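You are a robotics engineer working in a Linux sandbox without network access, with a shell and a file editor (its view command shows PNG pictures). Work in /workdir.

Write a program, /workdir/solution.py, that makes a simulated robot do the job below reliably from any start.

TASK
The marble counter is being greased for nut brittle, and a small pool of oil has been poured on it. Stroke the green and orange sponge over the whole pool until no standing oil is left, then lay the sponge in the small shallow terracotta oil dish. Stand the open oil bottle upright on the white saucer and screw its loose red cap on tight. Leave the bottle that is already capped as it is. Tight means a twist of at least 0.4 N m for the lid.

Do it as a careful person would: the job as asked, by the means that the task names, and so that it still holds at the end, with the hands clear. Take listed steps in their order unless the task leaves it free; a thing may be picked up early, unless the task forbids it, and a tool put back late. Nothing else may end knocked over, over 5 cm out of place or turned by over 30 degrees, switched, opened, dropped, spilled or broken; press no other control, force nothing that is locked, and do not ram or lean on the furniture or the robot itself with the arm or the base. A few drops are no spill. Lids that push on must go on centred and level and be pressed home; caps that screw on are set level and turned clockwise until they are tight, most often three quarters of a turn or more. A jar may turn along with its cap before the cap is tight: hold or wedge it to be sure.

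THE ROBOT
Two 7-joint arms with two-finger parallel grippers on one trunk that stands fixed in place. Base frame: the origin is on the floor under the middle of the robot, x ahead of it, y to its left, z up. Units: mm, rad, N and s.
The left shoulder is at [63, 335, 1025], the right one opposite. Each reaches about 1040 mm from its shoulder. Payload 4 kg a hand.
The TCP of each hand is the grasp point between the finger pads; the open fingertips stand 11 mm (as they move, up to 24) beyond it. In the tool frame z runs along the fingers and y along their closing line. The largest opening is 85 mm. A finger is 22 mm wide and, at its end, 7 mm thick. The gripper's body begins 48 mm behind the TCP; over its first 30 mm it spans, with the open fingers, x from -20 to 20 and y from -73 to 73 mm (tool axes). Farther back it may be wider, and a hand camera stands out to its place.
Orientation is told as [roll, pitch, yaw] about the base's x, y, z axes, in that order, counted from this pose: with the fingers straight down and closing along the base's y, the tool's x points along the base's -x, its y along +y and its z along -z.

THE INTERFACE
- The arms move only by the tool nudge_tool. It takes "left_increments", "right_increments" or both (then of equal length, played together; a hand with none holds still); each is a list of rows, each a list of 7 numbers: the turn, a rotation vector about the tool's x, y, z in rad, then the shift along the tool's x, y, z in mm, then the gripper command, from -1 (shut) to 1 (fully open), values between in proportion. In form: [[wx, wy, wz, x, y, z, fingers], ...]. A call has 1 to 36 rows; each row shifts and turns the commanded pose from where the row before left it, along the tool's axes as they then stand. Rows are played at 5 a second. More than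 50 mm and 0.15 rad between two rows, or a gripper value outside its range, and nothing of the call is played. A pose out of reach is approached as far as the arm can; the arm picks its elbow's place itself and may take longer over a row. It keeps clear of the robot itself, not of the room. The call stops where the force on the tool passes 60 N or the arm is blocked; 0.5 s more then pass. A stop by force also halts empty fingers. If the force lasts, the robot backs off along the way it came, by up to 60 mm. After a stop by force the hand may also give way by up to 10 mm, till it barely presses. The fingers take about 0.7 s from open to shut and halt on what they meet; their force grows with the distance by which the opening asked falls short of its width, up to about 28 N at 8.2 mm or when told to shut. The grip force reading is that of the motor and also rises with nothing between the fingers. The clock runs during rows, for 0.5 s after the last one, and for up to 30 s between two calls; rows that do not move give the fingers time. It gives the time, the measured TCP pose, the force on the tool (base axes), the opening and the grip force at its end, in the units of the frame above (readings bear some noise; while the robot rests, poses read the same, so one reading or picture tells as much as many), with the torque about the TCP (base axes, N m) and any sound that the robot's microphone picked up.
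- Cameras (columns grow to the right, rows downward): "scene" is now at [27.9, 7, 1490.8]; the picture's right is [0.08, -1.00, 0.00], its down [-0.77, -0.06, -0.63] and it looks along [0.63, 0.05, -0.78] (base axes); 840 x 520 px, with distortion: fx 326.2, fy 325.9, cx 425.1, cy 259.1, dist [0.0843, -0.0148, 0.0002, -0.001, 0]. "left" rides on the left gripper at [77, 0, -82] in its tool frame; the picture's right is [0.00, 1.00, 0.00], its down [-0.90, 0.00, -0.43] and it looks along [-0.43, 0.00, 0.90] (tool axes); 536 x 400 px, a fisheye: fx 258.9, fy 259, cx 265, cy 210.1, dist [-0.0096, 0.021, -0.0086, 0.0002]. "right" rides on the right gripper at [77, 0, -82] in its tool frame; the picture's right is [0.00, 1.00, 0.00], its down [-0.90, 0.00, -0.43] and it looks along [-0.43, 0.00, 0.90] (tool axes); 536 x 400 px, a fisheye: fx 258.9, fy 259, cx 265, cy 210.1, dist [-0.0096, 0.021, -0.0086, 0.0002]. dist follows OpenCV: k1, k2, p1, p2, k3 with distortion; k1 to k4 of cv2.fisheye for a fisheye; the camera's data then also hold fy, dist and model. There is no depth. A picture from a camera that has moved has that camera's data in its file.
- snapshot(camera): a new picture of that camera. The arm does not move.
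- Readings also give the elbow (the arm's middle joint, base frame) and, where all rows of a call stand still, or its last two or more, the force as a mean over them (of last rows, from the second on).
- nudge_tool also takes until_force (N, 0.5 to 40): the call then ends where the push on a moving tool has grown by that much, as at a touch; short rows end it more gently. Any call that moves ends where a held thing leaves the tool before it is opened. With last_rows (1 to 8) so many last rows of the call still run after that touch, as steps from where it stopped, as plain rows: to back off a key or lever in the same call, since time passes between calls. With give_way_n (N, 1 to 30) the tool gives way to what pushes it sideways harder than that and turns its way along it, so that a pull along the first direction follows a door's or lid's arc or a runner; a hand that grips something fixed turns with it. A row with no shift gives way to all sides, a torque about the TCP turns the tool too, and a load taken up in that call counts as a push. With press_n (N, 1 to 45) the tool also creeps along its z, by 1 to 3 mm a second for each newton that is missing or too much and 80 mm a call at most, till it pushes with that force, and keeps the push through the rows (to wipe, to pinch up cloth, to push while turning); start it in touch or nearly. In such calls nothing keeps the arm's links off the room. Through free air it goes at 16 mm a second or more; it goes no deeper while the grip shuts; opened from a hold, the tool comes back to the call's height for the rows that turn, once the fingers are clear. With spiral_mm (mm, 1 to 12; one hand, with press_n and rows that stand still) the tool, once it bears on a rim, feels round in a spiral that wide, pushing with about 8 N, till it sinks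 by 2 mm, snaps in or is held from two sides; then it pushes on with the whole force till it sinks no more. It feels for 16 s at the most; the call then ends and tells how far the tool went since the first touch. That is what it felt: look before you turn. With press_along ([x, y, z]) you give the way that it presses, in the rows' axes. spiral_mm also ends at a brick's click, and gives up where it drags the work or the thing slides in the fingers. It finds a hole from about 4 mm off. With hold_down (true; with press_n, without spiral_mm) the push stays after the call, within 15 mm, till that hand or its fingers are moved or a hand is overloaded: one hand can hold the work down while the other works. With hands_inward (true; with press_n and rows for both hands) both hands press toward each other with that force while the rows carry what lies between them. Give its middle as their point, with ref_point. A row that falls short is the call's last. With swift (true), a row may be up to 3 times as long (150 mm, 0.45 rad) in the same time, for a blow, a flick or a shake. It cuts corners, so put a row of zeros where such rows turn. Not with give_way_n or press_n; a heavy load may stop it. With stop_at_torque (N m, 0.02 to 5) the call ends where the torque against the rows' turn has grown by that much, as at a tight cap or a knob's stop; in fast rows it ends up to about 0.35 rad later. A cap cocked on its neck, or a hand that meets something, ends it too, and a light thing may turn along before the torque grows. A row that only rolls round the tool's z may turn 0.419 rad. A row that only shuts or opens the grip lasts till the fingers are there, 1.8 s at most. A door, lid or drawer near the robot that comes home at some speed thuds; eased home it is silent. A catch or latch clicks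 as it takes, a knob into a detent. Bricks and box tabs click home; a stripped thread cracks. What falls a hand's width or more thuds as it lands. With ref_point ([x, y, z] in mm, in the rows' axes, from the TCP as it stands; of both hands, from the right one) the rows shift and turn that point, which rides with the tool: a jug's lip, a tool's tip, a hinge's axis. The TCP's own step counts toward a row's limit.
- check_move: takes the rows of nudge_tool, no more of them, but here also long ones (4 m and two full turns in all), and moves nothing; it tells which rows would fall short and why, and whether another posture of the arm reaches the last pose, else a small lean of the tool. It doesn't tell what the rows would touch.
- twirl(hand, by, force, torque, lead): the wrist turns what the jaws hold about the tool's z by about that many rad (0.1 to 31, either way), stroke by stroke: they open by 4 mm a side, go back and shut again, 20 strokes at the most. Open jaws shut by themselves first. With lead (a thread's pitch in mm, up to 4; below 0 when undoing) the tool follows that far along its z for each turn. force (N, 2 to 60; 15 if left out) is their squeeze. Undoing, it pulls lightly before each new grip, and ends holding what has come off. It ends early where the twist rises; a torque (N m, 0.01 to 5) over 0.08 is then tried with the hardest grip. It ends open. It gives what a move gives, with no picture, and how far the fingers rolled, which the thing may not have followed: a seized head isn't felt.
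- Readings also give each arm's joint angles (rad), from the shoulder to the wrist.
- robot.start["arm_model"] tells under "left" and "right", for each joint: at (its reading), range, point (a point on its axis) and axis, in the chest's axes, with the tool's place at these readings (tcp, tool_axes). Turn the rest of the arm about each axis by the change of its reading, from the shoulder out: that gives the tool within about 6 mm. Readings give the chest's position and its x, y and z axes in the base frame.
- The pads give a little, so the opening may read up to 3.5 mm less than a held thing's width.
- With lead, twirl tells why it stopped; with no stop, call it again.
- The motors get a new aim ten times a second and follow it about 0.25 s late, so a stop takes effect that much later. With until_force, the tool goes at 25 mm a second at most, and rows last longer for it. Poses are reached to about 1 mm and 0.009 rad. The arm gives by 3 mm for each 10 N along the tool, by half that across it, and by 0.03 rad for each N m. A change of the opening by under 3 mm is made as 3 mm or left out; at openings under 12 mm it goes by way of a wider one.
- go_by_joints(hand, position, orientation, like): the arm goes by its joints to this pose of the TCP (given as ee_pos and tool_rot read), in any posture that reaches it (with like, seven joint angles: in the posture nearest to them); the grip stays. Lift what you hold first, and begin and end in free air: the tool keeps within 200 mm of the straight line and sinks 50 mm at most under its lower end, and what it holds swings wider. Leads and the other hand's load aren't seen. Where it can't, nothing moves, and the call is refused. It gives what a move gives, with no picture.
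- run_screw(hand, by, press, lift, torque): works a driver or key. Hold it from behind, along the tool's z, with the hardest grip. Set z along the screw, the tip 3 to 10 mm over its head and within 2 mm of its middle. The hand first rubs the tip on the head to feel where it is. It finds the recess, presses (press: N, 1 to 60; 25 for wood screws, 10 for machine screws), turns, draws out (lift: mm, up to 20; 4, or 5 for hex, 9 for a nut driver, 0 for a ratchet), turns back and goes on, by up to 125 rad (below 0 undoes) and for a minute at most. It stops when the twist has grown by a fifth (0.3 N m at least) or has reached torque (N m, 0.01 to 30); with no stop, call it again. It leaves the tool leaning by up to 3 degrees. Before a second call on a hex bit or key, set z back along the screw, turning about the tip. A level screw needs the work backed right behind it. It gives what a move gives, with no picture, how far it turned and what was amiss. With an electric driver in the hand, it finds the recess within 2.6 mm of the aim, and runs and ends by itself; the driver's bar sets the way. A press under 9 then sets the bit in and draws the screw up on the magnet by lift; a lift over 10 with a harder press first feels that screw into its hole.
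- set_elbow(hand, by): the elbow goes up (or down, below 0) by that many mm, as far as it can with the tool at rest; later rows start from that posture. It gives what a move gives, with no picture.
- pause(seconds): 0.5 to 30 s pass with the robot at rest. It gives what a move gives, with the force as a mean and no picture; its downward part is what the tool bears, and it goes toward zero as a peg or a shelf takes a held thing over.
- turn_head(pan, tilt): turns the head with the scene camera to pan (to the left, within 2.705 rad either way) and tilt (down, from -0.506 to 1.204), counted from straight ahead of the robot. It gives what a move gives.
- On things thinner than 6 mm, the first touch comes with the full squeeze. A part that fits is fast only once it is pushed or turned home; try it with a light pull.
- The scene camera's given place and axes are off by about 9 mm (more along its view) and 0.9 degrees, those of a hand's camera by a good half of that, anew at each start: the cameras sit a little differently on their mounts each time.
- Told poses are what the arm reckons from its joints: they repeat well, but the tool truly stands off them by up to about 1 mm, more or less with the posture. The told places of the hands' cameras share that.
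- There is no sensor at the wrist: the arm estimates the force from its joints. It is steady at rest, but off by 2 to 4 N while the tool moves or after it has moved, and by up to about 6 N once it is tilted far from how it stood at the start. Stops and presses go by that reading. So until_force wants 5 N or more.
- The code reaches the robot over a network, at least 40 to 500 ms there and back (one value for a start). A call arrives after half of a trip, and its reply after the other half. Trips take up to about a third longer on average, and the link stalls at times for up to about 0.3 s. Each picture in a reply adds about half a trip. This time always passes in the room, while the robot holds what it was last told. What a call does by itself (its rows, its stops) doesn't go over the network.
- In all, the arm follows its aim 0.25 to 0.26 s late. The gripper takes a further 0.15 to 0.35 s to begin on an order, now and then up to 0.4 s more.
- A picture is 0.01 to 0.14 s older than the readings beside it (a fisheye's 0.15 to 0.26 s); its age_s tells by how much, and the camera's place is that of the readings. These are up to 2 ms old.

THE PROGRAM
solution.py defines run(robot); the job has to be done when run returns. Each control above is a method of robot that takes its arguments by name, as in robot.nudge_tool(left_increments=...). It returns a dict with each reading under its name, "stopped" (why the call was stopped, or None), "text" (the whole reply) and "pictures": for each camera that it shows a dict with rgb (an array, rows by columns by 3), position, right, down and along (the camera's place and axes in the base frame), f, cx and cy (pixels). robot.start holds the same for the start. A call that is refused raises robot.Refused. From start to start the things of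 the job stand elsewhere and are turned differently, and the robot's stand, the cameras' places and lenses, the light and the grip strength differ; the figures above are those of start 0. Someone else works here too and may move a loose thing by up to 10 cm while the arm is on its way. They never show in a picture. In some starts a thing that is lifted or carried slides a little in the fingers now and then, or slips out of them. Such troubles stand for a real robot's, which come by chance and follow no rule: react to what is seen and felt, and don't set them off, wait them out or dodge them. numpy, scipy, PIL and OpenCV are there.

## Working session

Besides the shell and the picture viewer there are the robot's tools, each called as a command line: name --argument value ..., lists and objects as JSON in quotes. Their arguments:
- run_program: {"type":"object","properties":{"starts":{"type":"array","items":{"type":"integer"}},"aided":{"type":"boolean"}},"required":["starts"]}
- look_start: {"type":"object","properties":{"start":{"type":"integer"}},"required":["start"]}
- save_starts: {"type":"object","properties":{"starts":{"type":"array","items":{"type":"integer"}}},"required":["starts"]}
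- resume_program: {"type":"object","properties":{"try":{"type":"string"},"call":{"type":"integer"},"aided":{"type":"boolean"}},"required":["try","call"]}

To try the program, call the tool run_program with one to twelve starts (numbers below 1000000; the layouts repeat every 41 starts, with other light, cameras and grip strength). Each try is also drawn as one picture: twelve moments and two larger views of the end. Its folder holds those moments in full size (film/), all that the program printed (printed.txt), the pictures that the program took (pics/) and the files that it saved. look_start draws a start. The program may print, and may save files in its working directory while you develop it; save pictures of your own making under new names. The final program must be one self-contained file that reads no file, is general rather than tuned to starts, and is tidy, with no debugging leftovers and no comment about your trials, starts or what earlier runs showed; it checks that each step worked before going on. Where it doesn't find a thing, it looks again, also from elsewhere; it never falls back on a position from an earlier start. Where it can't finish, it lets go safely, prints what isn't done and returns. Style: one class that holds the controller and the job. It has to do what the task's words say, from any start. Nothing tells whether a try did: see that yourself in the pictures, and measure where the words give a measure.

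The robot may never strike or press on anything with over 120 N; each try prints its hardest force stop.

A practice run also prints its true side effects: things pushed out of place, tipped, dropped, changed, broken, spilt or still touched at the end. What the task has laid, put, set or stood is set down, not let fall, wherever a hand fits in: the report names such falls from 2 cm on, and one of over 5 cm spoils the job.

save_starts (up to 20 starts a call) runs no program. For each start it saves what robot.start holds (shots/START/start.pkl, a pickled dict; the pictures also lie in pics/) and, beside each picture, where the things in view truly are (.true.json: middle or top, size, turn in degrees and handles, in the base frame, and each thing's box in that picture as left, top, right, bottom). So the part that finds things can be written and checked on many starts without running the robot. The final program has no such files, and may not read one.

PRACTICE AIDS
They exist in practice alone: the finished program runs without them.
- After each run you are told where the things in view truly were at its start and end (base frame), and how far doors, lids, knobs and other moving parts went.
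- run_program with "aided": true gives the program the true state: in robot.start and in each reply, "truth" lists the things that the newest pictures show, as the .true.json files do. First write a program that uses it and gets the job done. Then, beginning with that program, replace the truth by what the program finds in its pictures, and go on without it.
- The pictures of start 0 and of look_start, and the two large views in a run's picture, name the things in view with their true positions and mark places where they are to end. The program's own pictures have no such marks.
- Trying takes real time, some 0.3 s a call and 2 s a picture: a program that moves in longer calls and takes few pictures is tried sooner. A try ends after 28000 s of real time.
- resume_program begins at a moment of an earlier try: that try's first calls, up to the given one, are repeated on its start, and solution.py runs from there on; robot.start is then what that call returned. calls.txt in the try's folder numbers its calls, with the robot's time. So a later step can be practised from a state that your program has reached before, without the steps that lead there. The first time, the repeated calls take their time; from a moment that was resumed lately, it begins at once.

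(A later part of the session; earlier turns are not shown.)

```bash
cd /workdir/dev; cat p5_job.py
```

```text
    # ------------------------------------------------------------------ looking

    def viewpoint(self, hand, target, distance, heading, lean):
        """The free pose, nearest to a heading and a lean, from which a hand's camera looks at a point."""
        headings, leans = np.meshgrid(heading + rad(np.arange(-180, 181, 10)), rad(np.arange(0, 71, 5)))
        poses = self.fan(target, 0, headings[0], leans[:, 0])
        poses[..., :3] -= self.axes(poses) @ ([77, 0, -82] + distance * np.array([-0.35, 0, 0.937]))
        pose, merit = self.best(poses, self.merit(hand, [poses]) - 20 * np.hypot(headings - heading, leans - lean))
        self.check(merit > 0, f"the {hand} hand has nowhere to look from")
        return pose

    def lookout(self, hand, ahead=70, aside=140, heading=20, lean=55):
        """A pose high over all things from which a hand's camera looks across the counter."""
        side = self.SIDE[hand]
        return np.array([*(self.middle + [ahead, 50 + side * aside]), 1230, -side * rad(heading), rad(lean)])

    def see(self, name, view, within=130):
        """Look for a thing about its last place. Returns how far it was from there, or None."""
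        place = self.find(name, [view], self.at[name], within)
        if place is None:
            return None
        shift, self.at[name] = place[:2] - self.at[name][:2], place
        return shift

    def search(self, name):
        """Look for a thing with the head, then with the free hands from several sides.

        It is looked for near its last place first, and then all over the counter.
        """
        free = [hand for hand in self.SIDE if not self.held[hand] and self.opening[hand] > 0]
        for hand in free:
            self.park(hand)
        everywhere, views = (self.middle + [100, -50], 370), []
        region = (self.at[name], 140) if name in self.at else everywhere
        lookouts = [(-130, 60, 20, 40), (70, 140, 20, 55), (-20, 250, 60, 50), (120, 20, -10, 60)]
        for lookout, camera in [(None, "scene")] + [(lookout, hand) for lookout in lookouts for hand in free]:
            if lookout:
                self.travel(camera, self.lookout(camera, *lookout))
            views.append(self.picture(camera))
            if lookout:
                self.park(camera)
            place = self.find(name, views[-1:], *region)
            if place is None and len(views) > 2:
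                place = self.find(name, views[-2:], *everywhere)
            if place is not None:
                self.at[name] = place
                return
        self.check(False, f"the {name} is nowhere to be seen")

    def survey(self):
        """Find all things, and the errors of the cameras' mounts."""
        for hand in self.SIDE:
            self.move(hand, self.home(hand), step=45)
            self.rest.setdefault(hand, dict(self.state))
        self.call("turn_head", pan=0.0, tilt=0.75)
        scene = self.picture("scene")
        low, tall = ("pool", "sponge", "dish", "saucer", "cap"), ("bottle", "capped bottle", "mortar")
        self.note(low, [scene], self.middle, 350)
        rough = dict(self.at)
        if rough:
            self.middle = np.mean([place[:2] for place in rough.values()], axis=0)
        far = []
        for hand in self.SIDE:
            self.move(hand, self.lookout(hand), step=45)
            far.append(self.picture(hand))
            self.move(hand, self.home(hand), step=45)
        self.note(tall, far, self.middle + [280, 30], 260)
        for name in low + tall:
            if name not in self.at:
                self.search(name)
        near = []
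        for hand in self.SIDE:
            near += self.study_counter(hand)
            self.park(hand)
        self.note(low, near, None, 70)
        self.note(tall, far, None, 40)
        self.align_head(scene, rough)

    def note(self, names, views, middle, within):
        """Keep the places of those things that show, each near a point or near its last place."""
        for name in names:
            place = self.find(name, views, self.at[name] if middle is None else middle, within)
            if place is not None:
                self.at[name] = place
        if "mortar" in names and "mortar" in self.at:
            pestle = self.find_pestle(views)
            if pestle is not None:
                self.at["pestle"] = pestle

    def study_counter(self, hand):
        """Calibrate a hand's camera on the bare marble about the pool. Returns the pictures taken."""
        pool, saucer, side = self.at["pool"], self.at["saucer"], self.SIDE[hand]
        middle = 0.6 * pool + 0.4 * self.middle

        def bare(grid):
            near = [np.linalg.norm(grid - spot, axis=-1) < 85 for spot in np.linspace(pool, self.middle + [60, 0], 5)]
            return np.any(near, axis=0) & (np.linalg.norm(grid - saucer, axis=-1) > self.SAUCER_RADIUS + 25)

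        views = []
        for distance, heading, lean in ((330, 15, 32), (260, 75, 0), (260, -45, 0), (200, 15, 10),
                                        (220, 50, 20), (220, -25, 20), (180, 20, 0)):
            self.travel(hand, self.viewpoint(hand, (*middle, self.COUNTER), distance, -side * rad(heading), rad(lean)))
            views.append(self.picture(hand))
            if len(views) > 3 and self.calibrate(views, middle, bare):
                break
        return views

    def align_head(self, scene, rough):
        """Find the head camera's error of mount from where it and the hands' cameras saw the things."""
        heights = {"pool": 0, "sponge": self.SPONGE[2] - 2, "dish": self.DISH_HEIGHT,
                   "saucer": self.SAUCER_HEIGHT - 3, "cap": self.CAP_HEIGHT / 2}
        seen, true = (np.array([[*places[name][:2], self.COUNTER + heights[name]] for name in rough]).reshape(-1, 3)
                      for places in (rough, self.at))
        pixels = self.project(scene, seen)
        self.mount["scene"] = least_squares(
            lambda mount: np.r_[(self.project(scene, true, mount) - pixels).ravel(), mount / [15, 15, 25, 6, 6, 6]],
            np.zeros(6), loss="soft_l1").x

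    # ------------------------------------------------------------------ taking and putting down

    def grips(self, name, place, floor, leans, headings=rad(np.arange(-170, 171, 10))):
        """Poses, by lean and heading, of a hand that holds a thing which stands at a place."""
        poses = self.fan((*place[:2], floor), self.GRIP_DEPTH[name], headings, leans)
        poses[..., 2] += self.grip_height(name, poses[..., 4])
        return poses

    def grip_height(self, name, lean):
        """How high over its foot a thing is held. On the low cap the fingertips' corners have to stay clear."""
        return self.GRIP_HEIGHT[name] + (11 * np.sin(lean) if name == "cap" else 0)

    def way_in(self, poses):
        return [self.backed(poses, distance) for distance in (0, 25, 50, 75, 100)]

    def plan_sponge(self):
        """The hand and the pose for the sponge, with a lean that also serves for the pool and the dish."""
        leans, plans = rad(np.arange(0, 41, 5)), []
        yaw = (self.at["sponge"][2] + np.pi / 2) % np.pi - np.pi / 2
        grasps = self.grips("sponge", self.at["sponge"], self.floor.get("sponge", self.COUNTER), leans,
                            yaw + np.pi * np.arange(-1, 2))
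        for hand in self.SIDE:
            merits = self.merit(hand, self.way_in(grasps) + [self.raised(grasps, 50)], ignore=["sponge"], opening=self.OPEN)
            for name in ("pool", "dish"):
                poses = self.grips("sponge", self.at[name], self.COUNTER + self.DISH_HEIGHT, leans)
                later = self.merit(hand, self.way_in(poses) + [self.raised(poses, 50)], ignore=["sponge", "dish"])
                merits = merits + np.sort(later)[:, -4:-3] - 100
            plans.append((hand, *self.best(grasps, merits - 30 * grasps[..., 4] - 3 * np.abs(grasps[..., 3]))))
        return max(plans, key=lambda plan: plan[2])

    def plan_bottle(self):
        """The hand and the pose for the bottle's neck from which there is the best way to the saucer."""
        leans, plans = rad(np.arange(42, 88, 3)), []
        grasps = self.grips("bottle", self.at["bottle"], self.floor.get("bottle", self.COUNTER), leans,
                            rad(np.arange(-120, 121, 5)))
        for hand in self.SIDE:
            ends = [self.over_saucer(hand, lean) for lean in leans]
            merits = self.merit(hand, self.way_in(grasps) + [self.raised(grasps, 35)], ignore=["bottle"],
                                opening=self.READY["bottle"])
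            merits = merits + [[merit - 100] for _, merit in ends] - 8 * np.abs(grasps[..., 4] - rad(66))
            merits -= 6 * np.abs(grasps[..., 3] - [[end[3]] for end, _ in ends])
            for _ in range(2):
                grasp, merit = self.best(grasps, merits)
                end = ends[np.abs(leans - grasp[4]).argmin()][0]
                cost = self.route(hand, self.raised(grasp, 18), self.raised(end, 45), "bottle")[1] if merit > 0 else self.BLOCKED
                plans.append((hand, grasp, merit - min(cost, 4000) / 70 - self.BLOCKED * (cost >= self.BLOCKED)))
                merits[np.abs(grasps[..., 3] - grasp[3]) < rad(25)] = -100
        return max(plans, key=lambda plan: plan[2])

    def over_saucer(self, hand, lean):
        """The pose in which a hand stands the bottle on the saucer, and its merit."""
        poses = self.grips("bottle", self.at["saucer"], self.COUNTER + self.SAUCER_FLOOR, [lean])
        merits = self.merit(hand, self.way_in(poses) + [self.raised(poses, 40)], ignore=["bottle"], opening=self.READY["bottle"])
        return self.best(poses, merits - 3 * np.abs(poses[..., 3] + self.SIDE[hand] * rad(80)))

    def plan_cap(self, hand):
        """The pose for the cap, with as little lean as serves for it and for the bottle's neck."""
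        leans = rad(np.arange(0, 37, 3))
        grasps = self.grips("cap", self.at["cap"], self.floor.get("cap", self.COUNTER), leans)
        merits = self.merit(hand, self.way_in(grasps) + [self.raised(grasps, 50)], ignore=["cap"], opening=self.READY["cap"])
        merits = merits + [[self.over_neck(hand, [lean], self.STROKE / 2)[1] - 100] for lean in leans]
        return (hand, *self.best(grasps, merits - 60 * grasps[..., 4] - 3 * np.abs(grasps[..., 3])))

    def over_neck(self, hand, leans, stroke):
        """The pose in which a hand has the cap on the bottle at the start of a stroke, and its merit."""
        poses = self.grips("cap", self.at["bottle"], self.floor["bottle"] + self.BOTTLE_HEIGHT - 10, leans)
        stages = [self.raised(self.turned(poses, angle), up) for angle in np.linspace(0, stroke, 4) for up in (0, 40)]
        merits = self.merit(hand, stages, ignore=["bottle", "cap"], opening=self.READY["cap"])
        bearing = np.arctan2(*(self.at["bottle"] - self.shoulder[hand][:2])[::-1])
        return self.best(poses, merits - 6 * np.abs(poses[..., 3] - stroke / 2 - bearing) - 40 * poses[..., 4])

    def plan_turn(self, hand):
        """The pose in which a hand grips the cap on the bottle for a full stroke."""
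        return (hand, *self.over_neck(hand, rad(np.arange(0, 25, 3)), self.STROKE))

    def turned(self, poses, angle):
        """Poses turned clockwise about the axis of the cap in the hand, and lowered with its thread."""
        on_axis = self.backed(poses, -self.GRIP_DEPTH["cap"]) - [0, 0, self.PITCH * angle / (2 * np.pi), angle, 0]
        return self.backed(on_axis, self.GRIP_DEPTH["cap"])

    def plan_hold(self, hand):
        """The pose in which a hand holds the bottle's body from its own side."""
        headings = -self.SIDE[hand] * rad(np.arange(30, 141, 10))
        poses = self.fan((*self.at["bottle"], self.floor["bottle"] + 66), 0, headings, rad([80]))
        merits = self.merit(hand, self.way_in(poses), ignore=["bottle", "saucer"], opening=self.OPEN)
        return (hand, *self.best(poses, merits - 15 * np.abs(np.abs(poses[..., 3]) - rad(85))))

    def post(self, hand, name, height, distance):
        """Put a hand on its own side of a thing, to watch it while the other hand works there."""
        target = (*self.at[name][:2], self.floor.get(name, self.COUNTER) + height)
        self.travel(hand, self.viewpoint(hand, target, distance, -self.SIDE[hand] * rad(85), rad(60)))

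    def approach(self, name, plan, opening, watcher=None):
        """Bring a hand's open fingers round a thing, watching it on the way. Returns the hand."""
        for _ in range(5):
            hand, grasp, merit = plan()
            self.check(merit > 0, f"the {name} can't be reached")
            if self.opening[self.other(hand)] > 0:
                self.park(self.other(hand))
            self.grip(hand, opening)
            hover = self.backed(grasp, 100)
            self.travel(hand, hover)
            if watcher:
                self.post(watcher, name, self.RING_HEIGHT, 240)
            for distance in (45, 0):
                before = self.at[name]
                shift = self.see(name, self.picture(watcher or hand))
                twist = (self.at[name][2:] - before[2:] + np.pi / 2) % np.pi - np.pi / 2
                if shift is None or np.linalg.norm(shift) > 10 or np.abs(twist).sum() > 0.2:
                    break
                grasp = grasp + [*shift, 0, twist.sum(), 0]
                self.move(hand, self.backed(grasp, distance + 6 * (distance == 0)), step=14)
            else:
                self.move(hand, grasp, step=6)
                return hand
            self.move(hand, hover, step=20)
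            if shift is None:
                self.search(name)
        self.check(False, f"the {name} doesn't stay in its place")

    def take(self, name, plan):
        """Grip a thing and lift it a little. Returns the hand."""
        hand = self.approach(name, plan, self.READY[name])
        self.grip(hand, self.SHUT[name])
        self.held[hand], self.taken_from = name, self.pose(hand)
        self.move(hand, self.raised(self.pose(hand), 18), step=6)
        self.check_hold(hand)
        return hand

    def check_hold(self, hand, view=None):
        self.check(self.holds(hand, view), f"the {self.held[hand]} isn't in the {hand} hand")

    def holds(self, hand, view=None):
        """Whether a hand still has its load. The soft sponge doesn't tell on the opening, so it is looked for."""
        if self.held[hand] == "sponge":
            return self.ahead(hand, view or self.picture(hand)) > -35
        return 20 < self.width(hand) < 36

    def ahead(self, hand, view):
        """How far the middle of the held sponge or cap shows ahead of the grip, going by its front edge."""
        name = self.held[hand]
        grip = self.backed(self.pose(hand), -self.GRIP_DEPTH[name])
        if name == "sponge":
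            edge, height, wide, colours = self.SPONGE[0] / 2 + 3, 8, 12, ("green", "soaked")
        else:
            edge, height, wide, colours = self.CAP_RADIUS - 1.5, -self.grip_height(name, grip[4]), 3, ("red",)
        line, way = np.arange(-10, 85, 0.5), np.array([np.cos(grip[3]), np.sin(grip[3]), 0])
        points = grip[:3] + [0, 0, height] + line[:, None, None] * way
        tint = self.sample(view, points + np.linspace(-wide, wide, 9)[:, None] * self.axes(grip)[:, 1])[0]
        on = np.any([self.colour(tint, colour) for colour in colours], axis=0).mean(1) > 0.5
        return line[np.argmin(np.r_[on[:-1], False])] - edge

    def put_down(self, hand, pose, above=12, below=12):
        """Lower what a hand holds till it bears on something. Returns whether it does so near the pose's height."""
        free = self.state[hand + "_ft_force"][2]
        self.move(hand, self.raised(pose, -below), step=2.5, until_force=5)
        for _ in range(20):
            height = self.pose(hand)[2] - pose[2]
            if self.state[hand + "_ft_force"][2] > free + 6:
                return height < above
            if height < 1 - below:
                break
            self.move(hand, self.raised(self.pose(hand), -2), step=1.1)
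        return False

    def let_go(self, hand, distance=100):
        """Open the fingers and draw them back."""
        name, self.held[hand] = self.held[hand], None
        self.grip(hand, self.READY.get(name, self.OPEN))
        self.move(hand, self.backed(self.pose(hand), distance), step=12)

    def holder_of(self, name):
        return next((hand for hand, held in self.held.items() if held == name), None)

    # ------------------------------------------------------------------ the steps of the job

    def watch(self, hand, name):
        """Hold the sponge aside and take a picture of a thing's place past it."""
        now = self.pose(hand)
        poses = self.fan((*self.at[name], self.COUNTER), 0, rad(np.arange(-170, 171, 10)), [now[4]])
        poses[..., :3] -= self.axes(poses) @ [77, 0, 0]
        poses = self.backed(poses, (self.COUNTER + 95 - poses[0, 0, 2]) / np.cos(now[4]))
        merits = self.merit(hand, [poses], load="sponge") - 0.15 * np.linalg.norm(poses[..., :2] - self.middle, axis=-1)
        pose, merit = self.best(poses, merits - 3 * np.abs(poses[..., 3] - now[3]))
        self.check(merit > 0, f"there is no room to look at the {name}")
        self.travel(hand, pose)
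        view = self.picture(hand)
        self.check_hold(hand, view)
        return view

    def standing_oil(self, hand):
        """The spots about the pool's place that show oil."""
        grid = self.grid(self.at["pool"], 60, 1.0)
        tint, seen = self.layer(self.watch(hand, "pool"), grid, self.COUNTER)
        oil = seen & self.colour(tint, "oil film") & (np.linalg.norm(grid - self.at["pool"], axis=-1) < 55)
        return grid[cv2.morphologyEx(np.uint8(oil), cv2.MORPH_OPEN, np.ones((2, 2))) > 0]

    def wipe_pool(self):
        hand = self.holder_of("sponge") or self.take("sponge", self.plan_sponge)
        middle = self.at["pool"]
        for press in (2.5, 3.5, 4.5, 4.5):
            path = self.strokes(hand, middle)
            self.travel(hand, self.raised(path[0], 35))
            self.settle(hand, self.raised(path[0], 10))
            self.move(hand, *self.raised(path, -press), self.raised(path[-1], 35), step=12)
            oil = self.standing_oil(hand)
            if len(oil) < 12:
                return
            middle = oil.mean(0)
        self.check(False, "oil is still standing")

    def strokes(self, hand, middle):
        """Poses for strokes to and fro over a spot, shortened where other things are near."""
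        lanes = np.array([(-45, -20), (45, -20), (45, 20), (-45, 20), (-45, 0), (45, 0)])
        poses = self.grips("sponge", middle, self.COUNTER, [self.pose(hand)[4]])[0]
        share = np.linspace(0, 1, 11)[:, None, None]
        way = np.exp(1j * poses[:, 3]) * (lanes @ [1, 1j])[:, None] * share
        paths = poses + np.stack([way.real, way.imag] + [0 * way.real] * 3, -1)
        roomy = self.room(hand, paths, load="sponge") > np.minimum(7, 25 * share - 2)
        free = np.cumprod(roomy & (self.reach(hand, paths) > 0), axis=0).sum(0)
        choice = (free.sum(0) + 3 * free.min(0) - np.abs(poses[:, 3] - self.pose(hand)[3])).argmax()
        self.check(free[:, choice].min() > 0, "there is no room to wipe")
        return paths[free[:, choice] - 1, np.arange(len(lanes)), choice]

    def lay_sponge(self):
        hand = self.holder_of("sponge") or self.take("sponge", self.plan_sponge)
        for _ in range(4):
            shift = self.see("dish", self.watch(hand, "dish"))
            if shift is None:
                self.search("dish")
            elif np.linalg.norm(shift) < 15:
                break
        poses = self.grips("sponge", self.at["dish"], self.COUNTER + self.DISH_HEIGHT, [self.pose(hand)[4]])
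        merits = self.merit(hand, self.way_in(poses) + [self.raised(poses, 25)], ignore=["dish"], opening=self.OPEN)
        pose, merit = self.best(poses, merits - 5 * np.abs(poses[..., 3] - self.pose(hand)[3]))
        self.check(merit > 0, "the dish can't be reached")
        self.travel(hand, self.raised(pose, 22))
        view = self.picture(hand)
        self.check_hold(hand, view)
        pose[:2] -= self.ahead(hand, view) * np.array([np.cos(pose[3]), np.sin(pose[3])])
        self.settle(hand, self.raised(pose, 16))
        self.move(hand, self.raised(pose, -4), step=2.5, until_force=5)
        self.check(self.pose(hand)[2] < pose[2] + 12, "something is in the way of the sponge")
        self.let_go(hand)
        self.at["sponge"], self.floor["sponge"] = np.r_[self.at["dish"], pose[3]], self.COUNTER + 20
        view = self.picture(hand)
        shift = self.see("sponge", view)
        around = self.cover(view, self.grid(self.at["sponge"], 60, 1.0), self.COUNTER + 20, ["terracotta", "red"], 54, 40)
        if shift is None or np.linalg.norm(shift) > 20 or around[60, 60] < 0.04:
            self.floor["sponge"] = self.COUNTER + 8
            self.check(False, "the sponge isn't in the dish")

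    def stand_bottle(self):
        hand = self.take("bottle", self.plan_bottle)
        watcher = self.other(hand)
        for _ in range(5):
            pose, merit = self.over_saucer(hand, self.taken_from[4])
            self.check(merit > 0, "the saucer can't be reached")
            self.travel(hand, self.raised(pose, 45))
            self.check_hold(hand)
            self.post(watcher, "saucer", 0, 310)
            shift = self.see("saucer", self.picture(watcher))
            if shift is not None and np.linalg.norm(shift) < 12:
                break
            self.park(watcher)
            if shift is None:
                self.search("saucer")
        else:
            self.check(False, "the saucer doesn't stay in its place")
        pose[:2] += shift / 2
        self.settle(hand, self.raised(pose, 26), 1.5)
        self.check(self.put_down(hand, pose, above=22), "the saucer isn't under the bottle")
        self.let_go(hand)
        self.at["bottle"], self.floor["bottle"] = self.at["saucer"], self.COUNTER + self.SAUCER_FLOOR
        self.check_bottle(hand)

    def check_bottle(self, hand):
        """See that the bottle's top is over the saucer's middle, and take both hands away."""
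        if self.see("bottle", self.picture(hand)) is None:
            self.search("bottle")
        self.check(np.linalg.norm(self.at["bottle"] - self.at["saucer"]) < 18, "the bottle isn't upright on the saucer")
        self.park(hand)
        self.park(self.other(hand))

    def feel(self, hand):
        """The twist and the pull between the cap and the bottle, as both hands feel them."""
        self.call("pause", seconds=0.6)
        holder = self.other(hand)
        twist = self.state[hand + "_torque"][2] - self.state[holder + "_torque"][2]
        pull = self.state[holder + "_ft_force"][2] - self.state[hand + "_ft_force"][2]
        return np.array([twist, pull]) / 2

    def hold_bottle(self):
        """Grip the bottle's body with one hand. Returns the other hand, which is left for the cap."""
        def merit(hand):
            for_cap = self.plan_turn(hand) if self.capped else self.plan_cap(hand)
            return for_cap[2] + self.plan_hold(self.other(hand))[2]

        hand = max(self.SIDE, key=merit)
        holder = self.approach("bottle", lambda: self.plan_hold(self.other(hand)), self.OPEN, hand)
        self.check(60 < self.grip(holder, 0) < 72, "the bottle isn't in the hand that is to hold it")
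        return hand

    def set_cap(self, hand):
        """Fetch the cap, set it level on the neck and start its thread."""
        self.take("cap", lambda: self.plan_cap(hand))
        pose = self.over_neck(hand, self.taken_from[4:], self.STROKE / 2)[0]
        way = np.array([np.cos(pose[3]), np.sin(pose[3])])
        self.travel(hand, pose + [*(-38 * way), 32, 0, 0])
        self.check_hold(hand)
        view = self.picture(hand)
        shift = self.see("bottle", view, 20)
        self.check(shift is not None, "the bottle's neck doesn't show")
        # A slide along the fingers is the more a level one the more they lean.
        slide = self.ahead(hand, view).clip(-12, 12)
        pose[:2] += shift - (slide - slide.clip(-1.5, 1.5)) * pose[4] / rad(38) * way
        self.move(hand, self.raised(pose, 25), self.raised(pose, 14), step=10)
        self.settle(hand, self.raised(pose, 14), 0.5)
        free = self.feel(hand)
        self.check(self.put_down(hand, pose, above=13, below=18), "the neck isn't under the cap")
        self.start_thread(hand, free)

    def start_thread(self, hand, free):
        """Feel the cap down over the neck's rim, give it a first turn and try it with a light pull."""
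        still, down = [[0, 0, 0, 0, 0, 0, -1]] * 8, (-self.tool(hand)[1][2]).tolist()
        self.call("nudge_tool", **{hand + "_increments": still}, press_n=9, press_along=down, spiral_mm=5)
        self.stroke(hand, self.STROKE / 2)
        self.check(26 < self.width(hand) < 36, "the cap isn't between the fingers")
        for lift in (3, 6, 9, 12):
            self.move(hand, self.raised(self.pose(hand), 3), step=1.6)
            if (self.feel(hand) - free)[1] > 3:
                self.move(hand, self.raised(self.pose(hand), -lift - 1), step=2)
                self.held[hand], self.capped = None, True
                return
        self.check(False, "the cap hasn't taken the thread")

    def stroke(self, hand, angle):
        """Turn the cap clockwise by up to an angle. Returns whether it has come tight."""
        rest, first = self.feel(hand), self.pose(hand)
        arc = [self.turned(first, part) for part in np.linspace(0, angle, 7)[1:]]
        if not self.move(hand, *arc, turn=0.075, stop_at_torque=0.35):
            return False
        for _ in range(7):
            self.move(hand, self.turned(self.pose(hand), 0.08), turn=0.041)
            twist = (self.feel(hand) - rest)[0]
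            if twist > self.TIGHT:
                break
        return twist > 0.8 * self.TIGHT

    def screw(self, hand):
        """Take new grips on the cap and turn it till both hands feel that it is tight."""
        _, begin, merit = self.plan_turn(hand)
        self.check(merit > 0, "there is no room to turn the cap")
        depth, begin = self.GRIP_DEPTH["cap"], self.raised(begin, -1.5)
        for _ in range(7):
            self.grip(hand, 46)
            on_axis = np.linspace(self.backed(self.pose(hand), -depth), self.backed(begin, -depth), 4)
            self.move(hand, *self.backed(on_axis[1:], depth), turn=0.14)
            self.settle(hand, begin)
            self.check(26 < self.grip(hand, 0) < 36, "the cap isn't between the fingers")
            if self.stroke(hand, self.STROKE):
                return
        self.check(False, "the cap doesn't get tight")

    def cap_bottle(self):
        self.capped = self.find("cap on bottle", [self.picture("scene")], self.at["bottle"], 25) is not None
        if self.capped:
            self.at.pop("cap", None)
        elif "cap" not in self.at:
            self.search("cap")
        hand = self.hold_bottle()
        if self.capped:
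            self.approach("bottle", lambda: self.plan_turn(hand), self.READY["cap"])
            free = self.feel(hand)
            self.grip(hand, 0)
            self.start_thread(hand, free)
        else:
            self.set_cap(hand)
            del self.at["cap"]
        self.screw(hand)
        self.grip(hand, self.READY["cap"])
        self.move(hand, self.raised(self.pose(hand), 45), step=12)
        self.let_go(self.other(hand))
        self.check_bottle(hand)

    def put_back(self, hand):
        """Carry a hand's load back over the place where it was taken."""
        if self.held[hand] and self.holds(hand):
            self.move(hand, self.raised(self.pose(hand), 14), step=4)
            self.travel(hand, self.raised(self.taken_from, 20))

    def release(self, hand):
        """Set down what a hand still holds, or note where it has slipped out, and draw the hand back."""
        name, pose = self.held[hand], self.pose(hand)
        if name and self.holds(hand):
            self.put_down(hand, self.raised(pose, self.taken_from[2] - pose[2]), below=18)
        elif name:
            self.floor[name] = self.COUNTER
        if name:
            self.at[name] = np.r_[pose[:2], self.at[name][2:]]
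        if not self.is_home(hand):
            self.let_go(hand)

    def recover(self):
        """Empty both hands, the upper one first, and take them away."""
        hands = sorted(self.SIDE, key=lambda hand: -self.pose(hand)[2])
        for hand in hands:
            self.attempt("putting back", self.put_back, hand)
            self.attempt("letting go", self.release, hand)
        for hand in hands:
            self.attempt("clearing the hands", self.park, hand)

    def attempt(self, title, action, *arguments):
        """Do something and return whether it went well."""
        try:
            action(*arguments)
        except (RuntimeError, self.robot.Refused) as trouble:
            print(f"While {title}: {trouble}.")
            return False
        return True

    def run(self):
        steps = {
            "finding the things": self.survey,
            "wiping up the pool": self.wipe_pool,
            "laying the sponge in the dish": self.lay_sponge,
            "standing the bottle on the saucer": self.stand_bottle,
            "screwing the cap on": self.cap_bottle,
        }
        for index, (title, step) in enumerate(steps.items()):
            for _ in range(4):
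                if self.attempt(title, step):
                    break
                self.recover()
            else:
                print("Not done:", ", ".join(list(steps)[index:]))
                return
        print("The job is done.")


def run(robot):
    OilJob(robot).run()
```

```bash
cd /workdir/dev; cat dbg.py mk.sh t.sh; ls /workdir /workdir/dev
```

```text
# ---- dev logging only
np.set_printoptions(precision=1, suppress=True, linewidth=220)
_N = {'sponge': 'polishing pad', 'dish': 'board oil dish', 'saucer': 'saucer', 'cap': 'lid', 'bottle': 'oil bottle', 'capped bottle': 'vinegar bottle', 'mortar': 'stone mortar'}


class Abort(Exception):
    pass


class Dbg(OilJob):
    searches = 0
    troubles = 0

    def search(self, name):
        self.searches += 1; self.log('SEARCH', name)
        if self.searches > 3: raise Abort('searches')
        return super().search(name)

    def recover(self):
        self.troubles += 1
        if self.troubles > 2 or self.state['time'] > 350: raise Abort('troubles')
        return super().recover()

    n = 0
    T = {}
    rel = None

    def log(self, *a):
        print(f"[{self.n} t{self.state['time']:.0f}]", *a)

    def call(self, name, **k):
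        r = super().call(name, **k)
        self.n += 1
        if self.state['time'] > 440: raise Abort('time')
        for t in r.get('truth') or []:
            key = t['name']
            if key == 'lid':
                v = self.T.get('vinegar bottle')
                if t['centre'][2] > 1100 and (v is None or np.hypot(t['centre'][0] - v['centre'][0], t['centre'][1] - v['centre'][1]) < 25): key = 'vlid'
            old = self.T.get(key)
            if old and key in _N.values() and key not in [_N.get(h) for h in self.held.values()] and np.linalg.norm(np.subtract(old['centre'], t['centre'])) > 4:
                self.log('   TRUTH', key, old['centre'], '->', t['centre'], 'tilt', t.get('tilt'), 'held', list(self.held.values()))
            self.T[key] = t
            for h, nm in self.held.items():
                if nm and _N[nm] == key:
                    rel = np.r_[self.tool(h)[1].T @ (np.array(t['centre']) - self.tool(h)[0]), t.get('tilt') or 0]
                    if self.rel is None or np.abs(rel - self.rel).max() > 2.5: self.log('   INHAND', nm, rel, 'at', t['centre']); self.rel = rel
        if 'spiral_mm' in k: self.log('   SPIRAL', [l[-48:] for l in r['text'].split('\n') if 'touch' in l], (r['stopped'] or '')[28:90], [(self.pose(h)[:3], self.state[h + '_ft_force']) for h in self.SIDE if h + '_increments' in k])
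        if name in ('go_by_joints',): self.log('   ' + name, k['hand'], k.get('by'))
        if r.get('stopped') and 'as much as was asked' not in r['stopped'] and 'spiral_mm' not in k: self.log('   stopped:', r['stopped'][:150].replace('stopped in ', ''), [self.state[h + '_ft_force'] for h in self.SIDE if h + '_increments' in k])
        if 'sound' in r.get('text', '') or 'heard' in r.get('text', ''): self.log('   SOUND', [l for l in r['text'].split('\n') if 'sound' in l or 'heard' in l])
        return r

    def find(self, name, views, middle, within):
        p = super().find(name, views, middle, within)
        t = self.T.get(_N.get(name))
        self.log('find', name, [v['camera'][0] for v in views] if len(views) < 3 else len(views), p, 'err', None if p is None or t is None else p[:2] - t['centre'][:2], 'score', np.round(self.dbg, 2).tolist() if self.dbg.dtype != np.float32 else [round(float(x), 2) for x in self.dbg])
        return p

    def calibrate(self, views, *a):
        ok = super().calibrate(views, *a); self.log('calib', views[0]['camera'], ok, self.mount[views[0]['camera']]); return ok

    def align_head(self, *a):
        super().align_head(*a); self.log('head', self.mount['scene'], 'pestle', self.at.get('pestle'))

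    def approach(self, name, plan, *a):
        def p():
            r = plan(); self.log('plan', name, r[0], r[1][:3], np.degrees(r[1][3:]), round(r[2])); return r
        return super().approach(name, p, *a)

    def grip(self, hand, o):
        w = super().grip(hand, o)
        if o < 45: self.log('grip', hand, o, '->', w, 'F', self.state[hand + '_grip_force'], self.pose(hand)[:3])
        return w

    def ahead(self, hand, v):
        a = super().ahead(hand, v)
        if self.held[hand] == 'cap' or abs(a) > 4: self.log('ahead', self.held[hand], a)
        return a

    def park(self, hand):
        try: super().park(hand)
        finally:
            e = np.subtract(self.state[hand + '_elbow'], self.rest[hand][hand + '_elbow'])
            if np.linalg.norm(e) > 60: self.log('   parked', hand, e, self.state[hand + '_joint angles'])

    def move(self, hand, *p, **k):
        try: return super().move(hand, *p, **k)
        finally:
            e = self.state[hand + '_elbow'] - self.shoulder[hand] - self.arm(hand, self.pose(hand))[1]; err = self.pose(hand) - p[-1]; q = self.state[hand + '_joint angles']
            if e[2] < -110 or q[5] < 0.12 or (np.linalg.norm(err[:3]) > 6 and 'until_force' not in k): self.log('   ARM', hand, self.pose(hand)[:3], np.degrees(self.pose(hand)[3:]), 'err', err[:3], 'elbow', e, q)

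    def standing_oil(self, hand):
        o = super().standing_oil(hand); self.log('oil cells', len(o)); return o

    def picture(self, c):
        v = super().picture(c)
        if 'cap' in self.held.values() or self.capped: self.log('   lid', self.T.get('lid', {}).get('centre'), 'vlid', self.T.get('vlid', {}).get('centre'), 'bottle', self.T.get('oil bottle', {}).get('centre'), self.T.get('oil bottle', {}).get('tilt'), 'pose', self.pose(c)[:3] if c != 'scene' else '')
        return v

    def feel(self, hand):
        t = super().feel(hand); o = self.other(hand); self.log('feel %.2f (%.2f %.2f) pull %.1f (%.1f)' % (t[0], self.state[hand + '_torque'][2], -self.state[o + '_torque'][2], t[1], self.state[hand + '_ft_force'][2]), self.pose(hand)[:3], 'hd %.2f' % self.pose(hand)[3]); return t

    def put_down(self, hand, pose, **k):
        r = super().put_down(hand, pose, **k); self.log('put_down', self.held[hand], r, self.pose(hand)[:3] - pose[:3], self.state[hand + '_ft_force']); return r


def run(robot):
    import traceback
    try:
        Dbg(robot).run()
    except Exception:
        traceback.print_exc(file=__import__('sys').stdout)
    print(' ' * 3000)
cd /workdir/dev; cat p1_head.py p2_arm.py p3_cam.py p4_find.py p5_job.py $1 > ../solution.py; python3 -m py_compile ../solution.py && wc -l ../solution.py
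#!/bin/bash
# t.sh RUNDIR [from-line] [width]
sed -e 's/, / /g' -e 's/ *$//' -e 's/  */ /g' -e 's/the force on the tool changed by as much as was asked.*\[\[/touch [[/' -e 's/the torque grew by.*\[\[/torque [[/' /workdir/runs/$1/printed.txt | sed '/^Traceback/,$ {/Error\|Abort/!d}' | tail -n +${2:-21} | grep -v "grip .* 85.0 -> 85\|^$" | cut -c1-${3:-170}
/workdir:
__pycache__
dev
pics
runs
shots
solution.py
start0

/workdir/dev:
__pycache__
calib.py
calib2.py
col.py
collect.py
dbg.py
ev.py
far.py
geo.py
lib.py
m1.py
mk.sh
mock.py
off.py
oil.py
p1_head.py
p2_arm.py
p3_cam.py
p4_find.py
p5_job.py
ring.py
show.py
sp.py
steep.py
t.sh
tail.sh
x1.py
x2.py
```

```bash
cd /workdir; for s in 2 5 6; do echo == $s; dev/t.sh 020_start$s 1 200 | sed -n '/put_down cap/,$p' | grep -v "find\|lid \[" | head -32; done
```

```text
== 2
[129 t246] put_down cap True [ 0.3 0.4 -1.3] [-0.3 0.4 8.5]
[130 t263] SPIRAL ['ol went since the first touch: [-0.6 -4.1 0.2]'] [(array([ 380.8 -47.3 1150.6]) [4.9 6.5 7.8])]
[131 t264] feel 0.21 (0.18 0.24) pull -4.0 (7.9) [ 380.8 -47.4 1150.6] hd -0.86
[134 t270] feel 0.19 (0.07 0.31) pull -1.0 (2.2) [ 384.9 -46.5 1150.1] hd -1.71
[136 t272] feel 0.20 (0.04 0.37) pull 1.9 (-3.2) [ 385. -46.7 1150.2] hd -1.72
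[138 t275] feel 0.23 (0.14 0.31) pull 3.0 (-4.3) [ 384.8 -46.7 1150.7] hd -1.72
[139 t277] ARM left [ 384.9 -46.5 1150. ] [-98.4 17.9] err [0.1 0.2 9.3] elbow [25.7 27.7 -2.3] [0.426 0.335 -0.412 1.196 -0.113 1.443 0.916]
[141 t283] ARM left [ 380. -52.4 1143.1] [-0.1 5.6] err [-2.5 -4.6 -5.5] elbow [7.9 8.5 1.6] [0.869 0.408 -0.084 1.037 0.11 1.634 -0.934]
[144 t287] grip left 0 -> 31.1 F 28.6 [ 383.2 -48.2 1148.4]
[145 t288] feel 0.11 (0.07 0.15) pull -0.6 (0.7) [ 383.1 -48.1 1148.4] hd -0.00
[150 t308] grip left 0 -> 31.7 F 28.4 [ 383. -48. 1149.]
[151 t310] feel 0.22 (0.12 0.32) pull -0.2 (-0.8) [ 383. -48. 1149.] hd 0.00
[155 t325] grip left 0 -> 31.7 F 28.3 [ 382.4 -47.5 1148.6]
[156 t326] feel 0.30 (0.21 0.39) pull -0.7 (0.7) [ 382.4 -47.5 1148.6] hd -0.00
[157 t328] stopped: row 4 (left hand): torque [[2.8 2.3 1.1]]
[159 t330] feel 0.72 (0.56 0.87) pull -0.4 (-0.1) [ 383.4 -47.3 1148.5] hd -0.30
[161 t333] feel 0.77 (0.67 0.87) pull -0.4 (0.4) [ 383.2 -47.5 1148.5] hd -0.37
[163 t336] feel 0.90 (0.93 0.86) pull -0.5 (-0.1) [ 383.5 -47.2 1148.5] hd -0.45
[165 t338] feel 0.79 (0.76 0.83) pull -0.6 (0.0) [ 383.5 -46.9 1148.5] hd -0.53
[167 t341] feel 0.76 (0.73 0.78) pull -0.7 (0.2) [ 383.7 -46.8 1148.5] hd -0.61
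[169 t343] feel 0.95 (0.91 0.98) pull 0.1 (-1.5) [ 383.7 -46.7 1148.5] hd -0.69
[171 t346] feel 0.96 (0.83 1.09) pull -0.6 (-0.3) [ 383.9 -46.4 1148.2] hd -0.77
The job is done.
== 5
[138 t249] put_down cap True [-0.3 0.2 10.2] [-0.9 0.7 8.6]
[139 t260] SPIRAL ['ool went since the first touch: [2.5 3.4 -9.3]'] ): it sank and bears again or is held from two sides; the com [(array([ 352.8 -140. 1149.7]) [-0.7 -1.0 0.3])]
[140 t261] feel -0.15 (0.10 -0.39) pull 1.1 (-0.2) [ 352.6 -140. 1149.7] hd 1.22
[143 t266] feel -0.11 (0.11 -0.33) pull 5.3 (-5.8) [ 351.8 -139.8 1151. ] hd 0.37
[147 t274] grip right 0 -> 31.5 F 30.9 [ 350.9 -143.8 1148.1]
[148 t275] feel -0.21 (0.04 -0.47) pull 1.7 (0.2) [ 350.9 -143.8 1148.1] hd 1.74
[153 t290] grip right 0 -> 31.5 F 30.8 [ 351. -144.2 1147.8]
[154 t291] feel 0.07 (0.21 -0.07) pull 0.1 (1.3) [ 351. -144.2 1147.8] hd 1.74
[159 t306] grip right 0 -> 31.2 F 31.1 [ 350.3 -143.8 1147.9]
[160 t307] feel -0.01 (0.16 -0.19) pull 1.4 (-1.2) [ 350.3 -143.8 1147.9] hd 1.75
[161 t308] stopped: row 4 (right hand): torque [[0.5 -0.3 0.8]]
[163 t310] feel 0.24 (0.54 -0.06) pull 0.9 (-0.4) [ 350.4 -142.9 1147.2] hd 1.50
[165 t313] feel 0.33 (0.60 0.07) pull 0.9 (0.1) [ 349.9 -142.9 1147.6] hd 1.42
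[167 t315] feel 0.47 (0.70 0.24) pull 1.1 (-0.4) [ 350.2 -142.8 1147.6] hd 1.34
[169 t317] feel 0.59 (0.85 0.34) pull 0.2 (0.4) [ 349.9 -142.9 1147.6] hd 1.27
[171 t319] feel 0.61 (0.89 0.34) pull 1.4 (-1.1) [ 350. -142.9 1147.6] hd 1.19
[173 t322] feel 0.40 (0.74 0.06) pull 0.8 (-0.6) [ 349.8 -142.9 1147.6] hd 1.11
[175 t324] feel 0.31 (0.72 -0.10) pull 0.8 (0.7) [ 349.9 -142.3 1147.6] hd 1.02
[178 t329] grip right 0 -> 31.5 F 31.0 [ 351.4 -143.8 1148.5]
[179 t330] feel 0.09 (0.16 0.02) pull 0.1 (2.0) [ 351.4 -143.8 1148.5] hd 1.75
[180 t331] stopped: row 2 (right hand): torque [[0.2 0.6 0.9]]
[182 t333] feel 0.44 (0.70 0.18) pull 1.0 (-0.1) [ 350.6 -143.4 1148.5] hd 1.67
[184 t336] feel 0.42 (0.66 0.17) pull 0.9 (-0.2) [ 350.8 -143.3 1148.5] hd 1.59
[186 t338] feel 0.35 (0.62 0.08) pull 0.4 (-0.2) [ 350.6 -143.6 1148.5] hd 1.51
[188 t340] feel 0.52 (0.76 0.27) pull 0.6 (-0.3) [ 350.8 -143.4 1148.7] hd 1.43
[190 t342] feel 0.69 (0.97 0.42) pull 1.0 (-0.1) [ 350.8 -143.7 1148.8] hd 1.36
[192 t344] feel 0.56 (0.93 0.19) pull 1.8 (-1.3) [ 350.3 -143.9 1149. ] hd 1.27
[194 t347] feel 0.46 (0.78 0.13) pull 1.3 (0.2) [ 351.1 -144.2 1149.2] hd 1.19
[197 t352] grip right 0 -> 31.5 F 30.7 [ 350.8 -143.7 1148.7]
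[198 t353] feel -0.19 (-0.04 -0.34) pull 0.5 (1.9) [ 350.8 -143.7 1148.7] hd 1.74
[199 t354] stopped: row 2 (right hand): torque [[1.5 0.5 -0.1]]
[201 t356] feel 0.65 (0.82 0.47) pull 0.9 (-0.5) [ 350.1 -143.1 1148.8] hd 1.67
== 6
[131 t230] put_down cap True [-0.5 0.6 11.1] [1.1 -1.9 5.4]
[132 t236] SPIRAL ['ol went since the first touch: [-2.2 1.4 -9.4]'] : it sank and bears again or is held from two sides; the comm [(array([ 408.6 -42.3 1153.2]) [0.9 -2.0 0.2])]
[133 t238] feel -0.02 (0.02 -0.05) pull 0.2 (0.0) [ 408.7 -42.3 1153.2] hd -1.04
[136 t244] feel 0.15 (0.05 0.25) pull 6.2 (-7.4) [ 413.1 -41.9 1154. ] hd -1.89
[140 t252] grip left 0 -> 31.2 F 30.6 [ 411.2 -48.8 1149.7]
[141 t254] feel 0.05 (-0.01 0.11) pull -0.6 (2.6) [ 411.2 -48.8 1149.7] hd -0.00
[145 t266] grip left 0 -> 31.2 F 30.5 [ 411.1 -48.6 1149. ]
[146 t268] feel -0.04 (-0.04 -0.05) pull 0.3 (-0.6) [ 411. -48.6 1149. ] hd -0.01
[150 t280] grip left 0 -> 31.6 F 30.7 [ 411.3 -48.8 1148.7]
[151 t281] feel 0.20 (0.05 0.36) pull 0.6 (-0.5) [ 411.3 -48.8 1148.7] hd -0.00
[152 t283] stopped: row 4 (left hand): torque [[-0.7 -0.5 -1.1]]
[154 t285] feel 0.59 (0.58 0.60) pull 1.1 (-1.2) [ 412.5 -48.2 1148.5] hd -0.29
[156 t288] feel 0.65 (0.58 0.71) pull 0.8 (-0.3) [ 412.1 -48. 1148.6] hd -0.36
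[158 t290] feel 0.63 (0.60 0.66) pull 1.2 (-1.1) [ 412.4 -48.4 1148.6] hd -0.45
[160 t292] feel 0.56 (0.54 0.58) pull 1.3 (-1.3) [ 412.4 -48.1 1148.5] hd -0.53
[162 t295] feel 0.66 (0.66 0.66) pull 0.9 (-1.5) [ 412.5 -47.9 1148.5] hd -0.61
[164 t297] feel 0.73 (0.74 0.73) pull 0.8 (-1.1) [ 412.6 -47.2 1148.6] hd -0.69
[166 t299] feel 0.74 (0.79 0.70) pull 0.7 (-0.7) [ 412.5 -47.2 1148.3] hd -0.77
[169 t304] grip left 0 -> 31.6 F 31.0 [ 410.9 -49. 1149.4]
[170 t306] feel -0.10 (0.02 -0.22) pull -0.6 (0.5) [ 410.9 -49. 1149.4] hd -0.00
[171 t307] stopped: row 2 (left hand): torque [[-1.2 -1.4 0.4]]
[173 t309] feel 0.79 (0.77 0.82) pull 0.6 (0.1) [ 412.2 -48.1 1149.4] hd -0.08
[181 t325] go_by_joints left None
The job is done.
```

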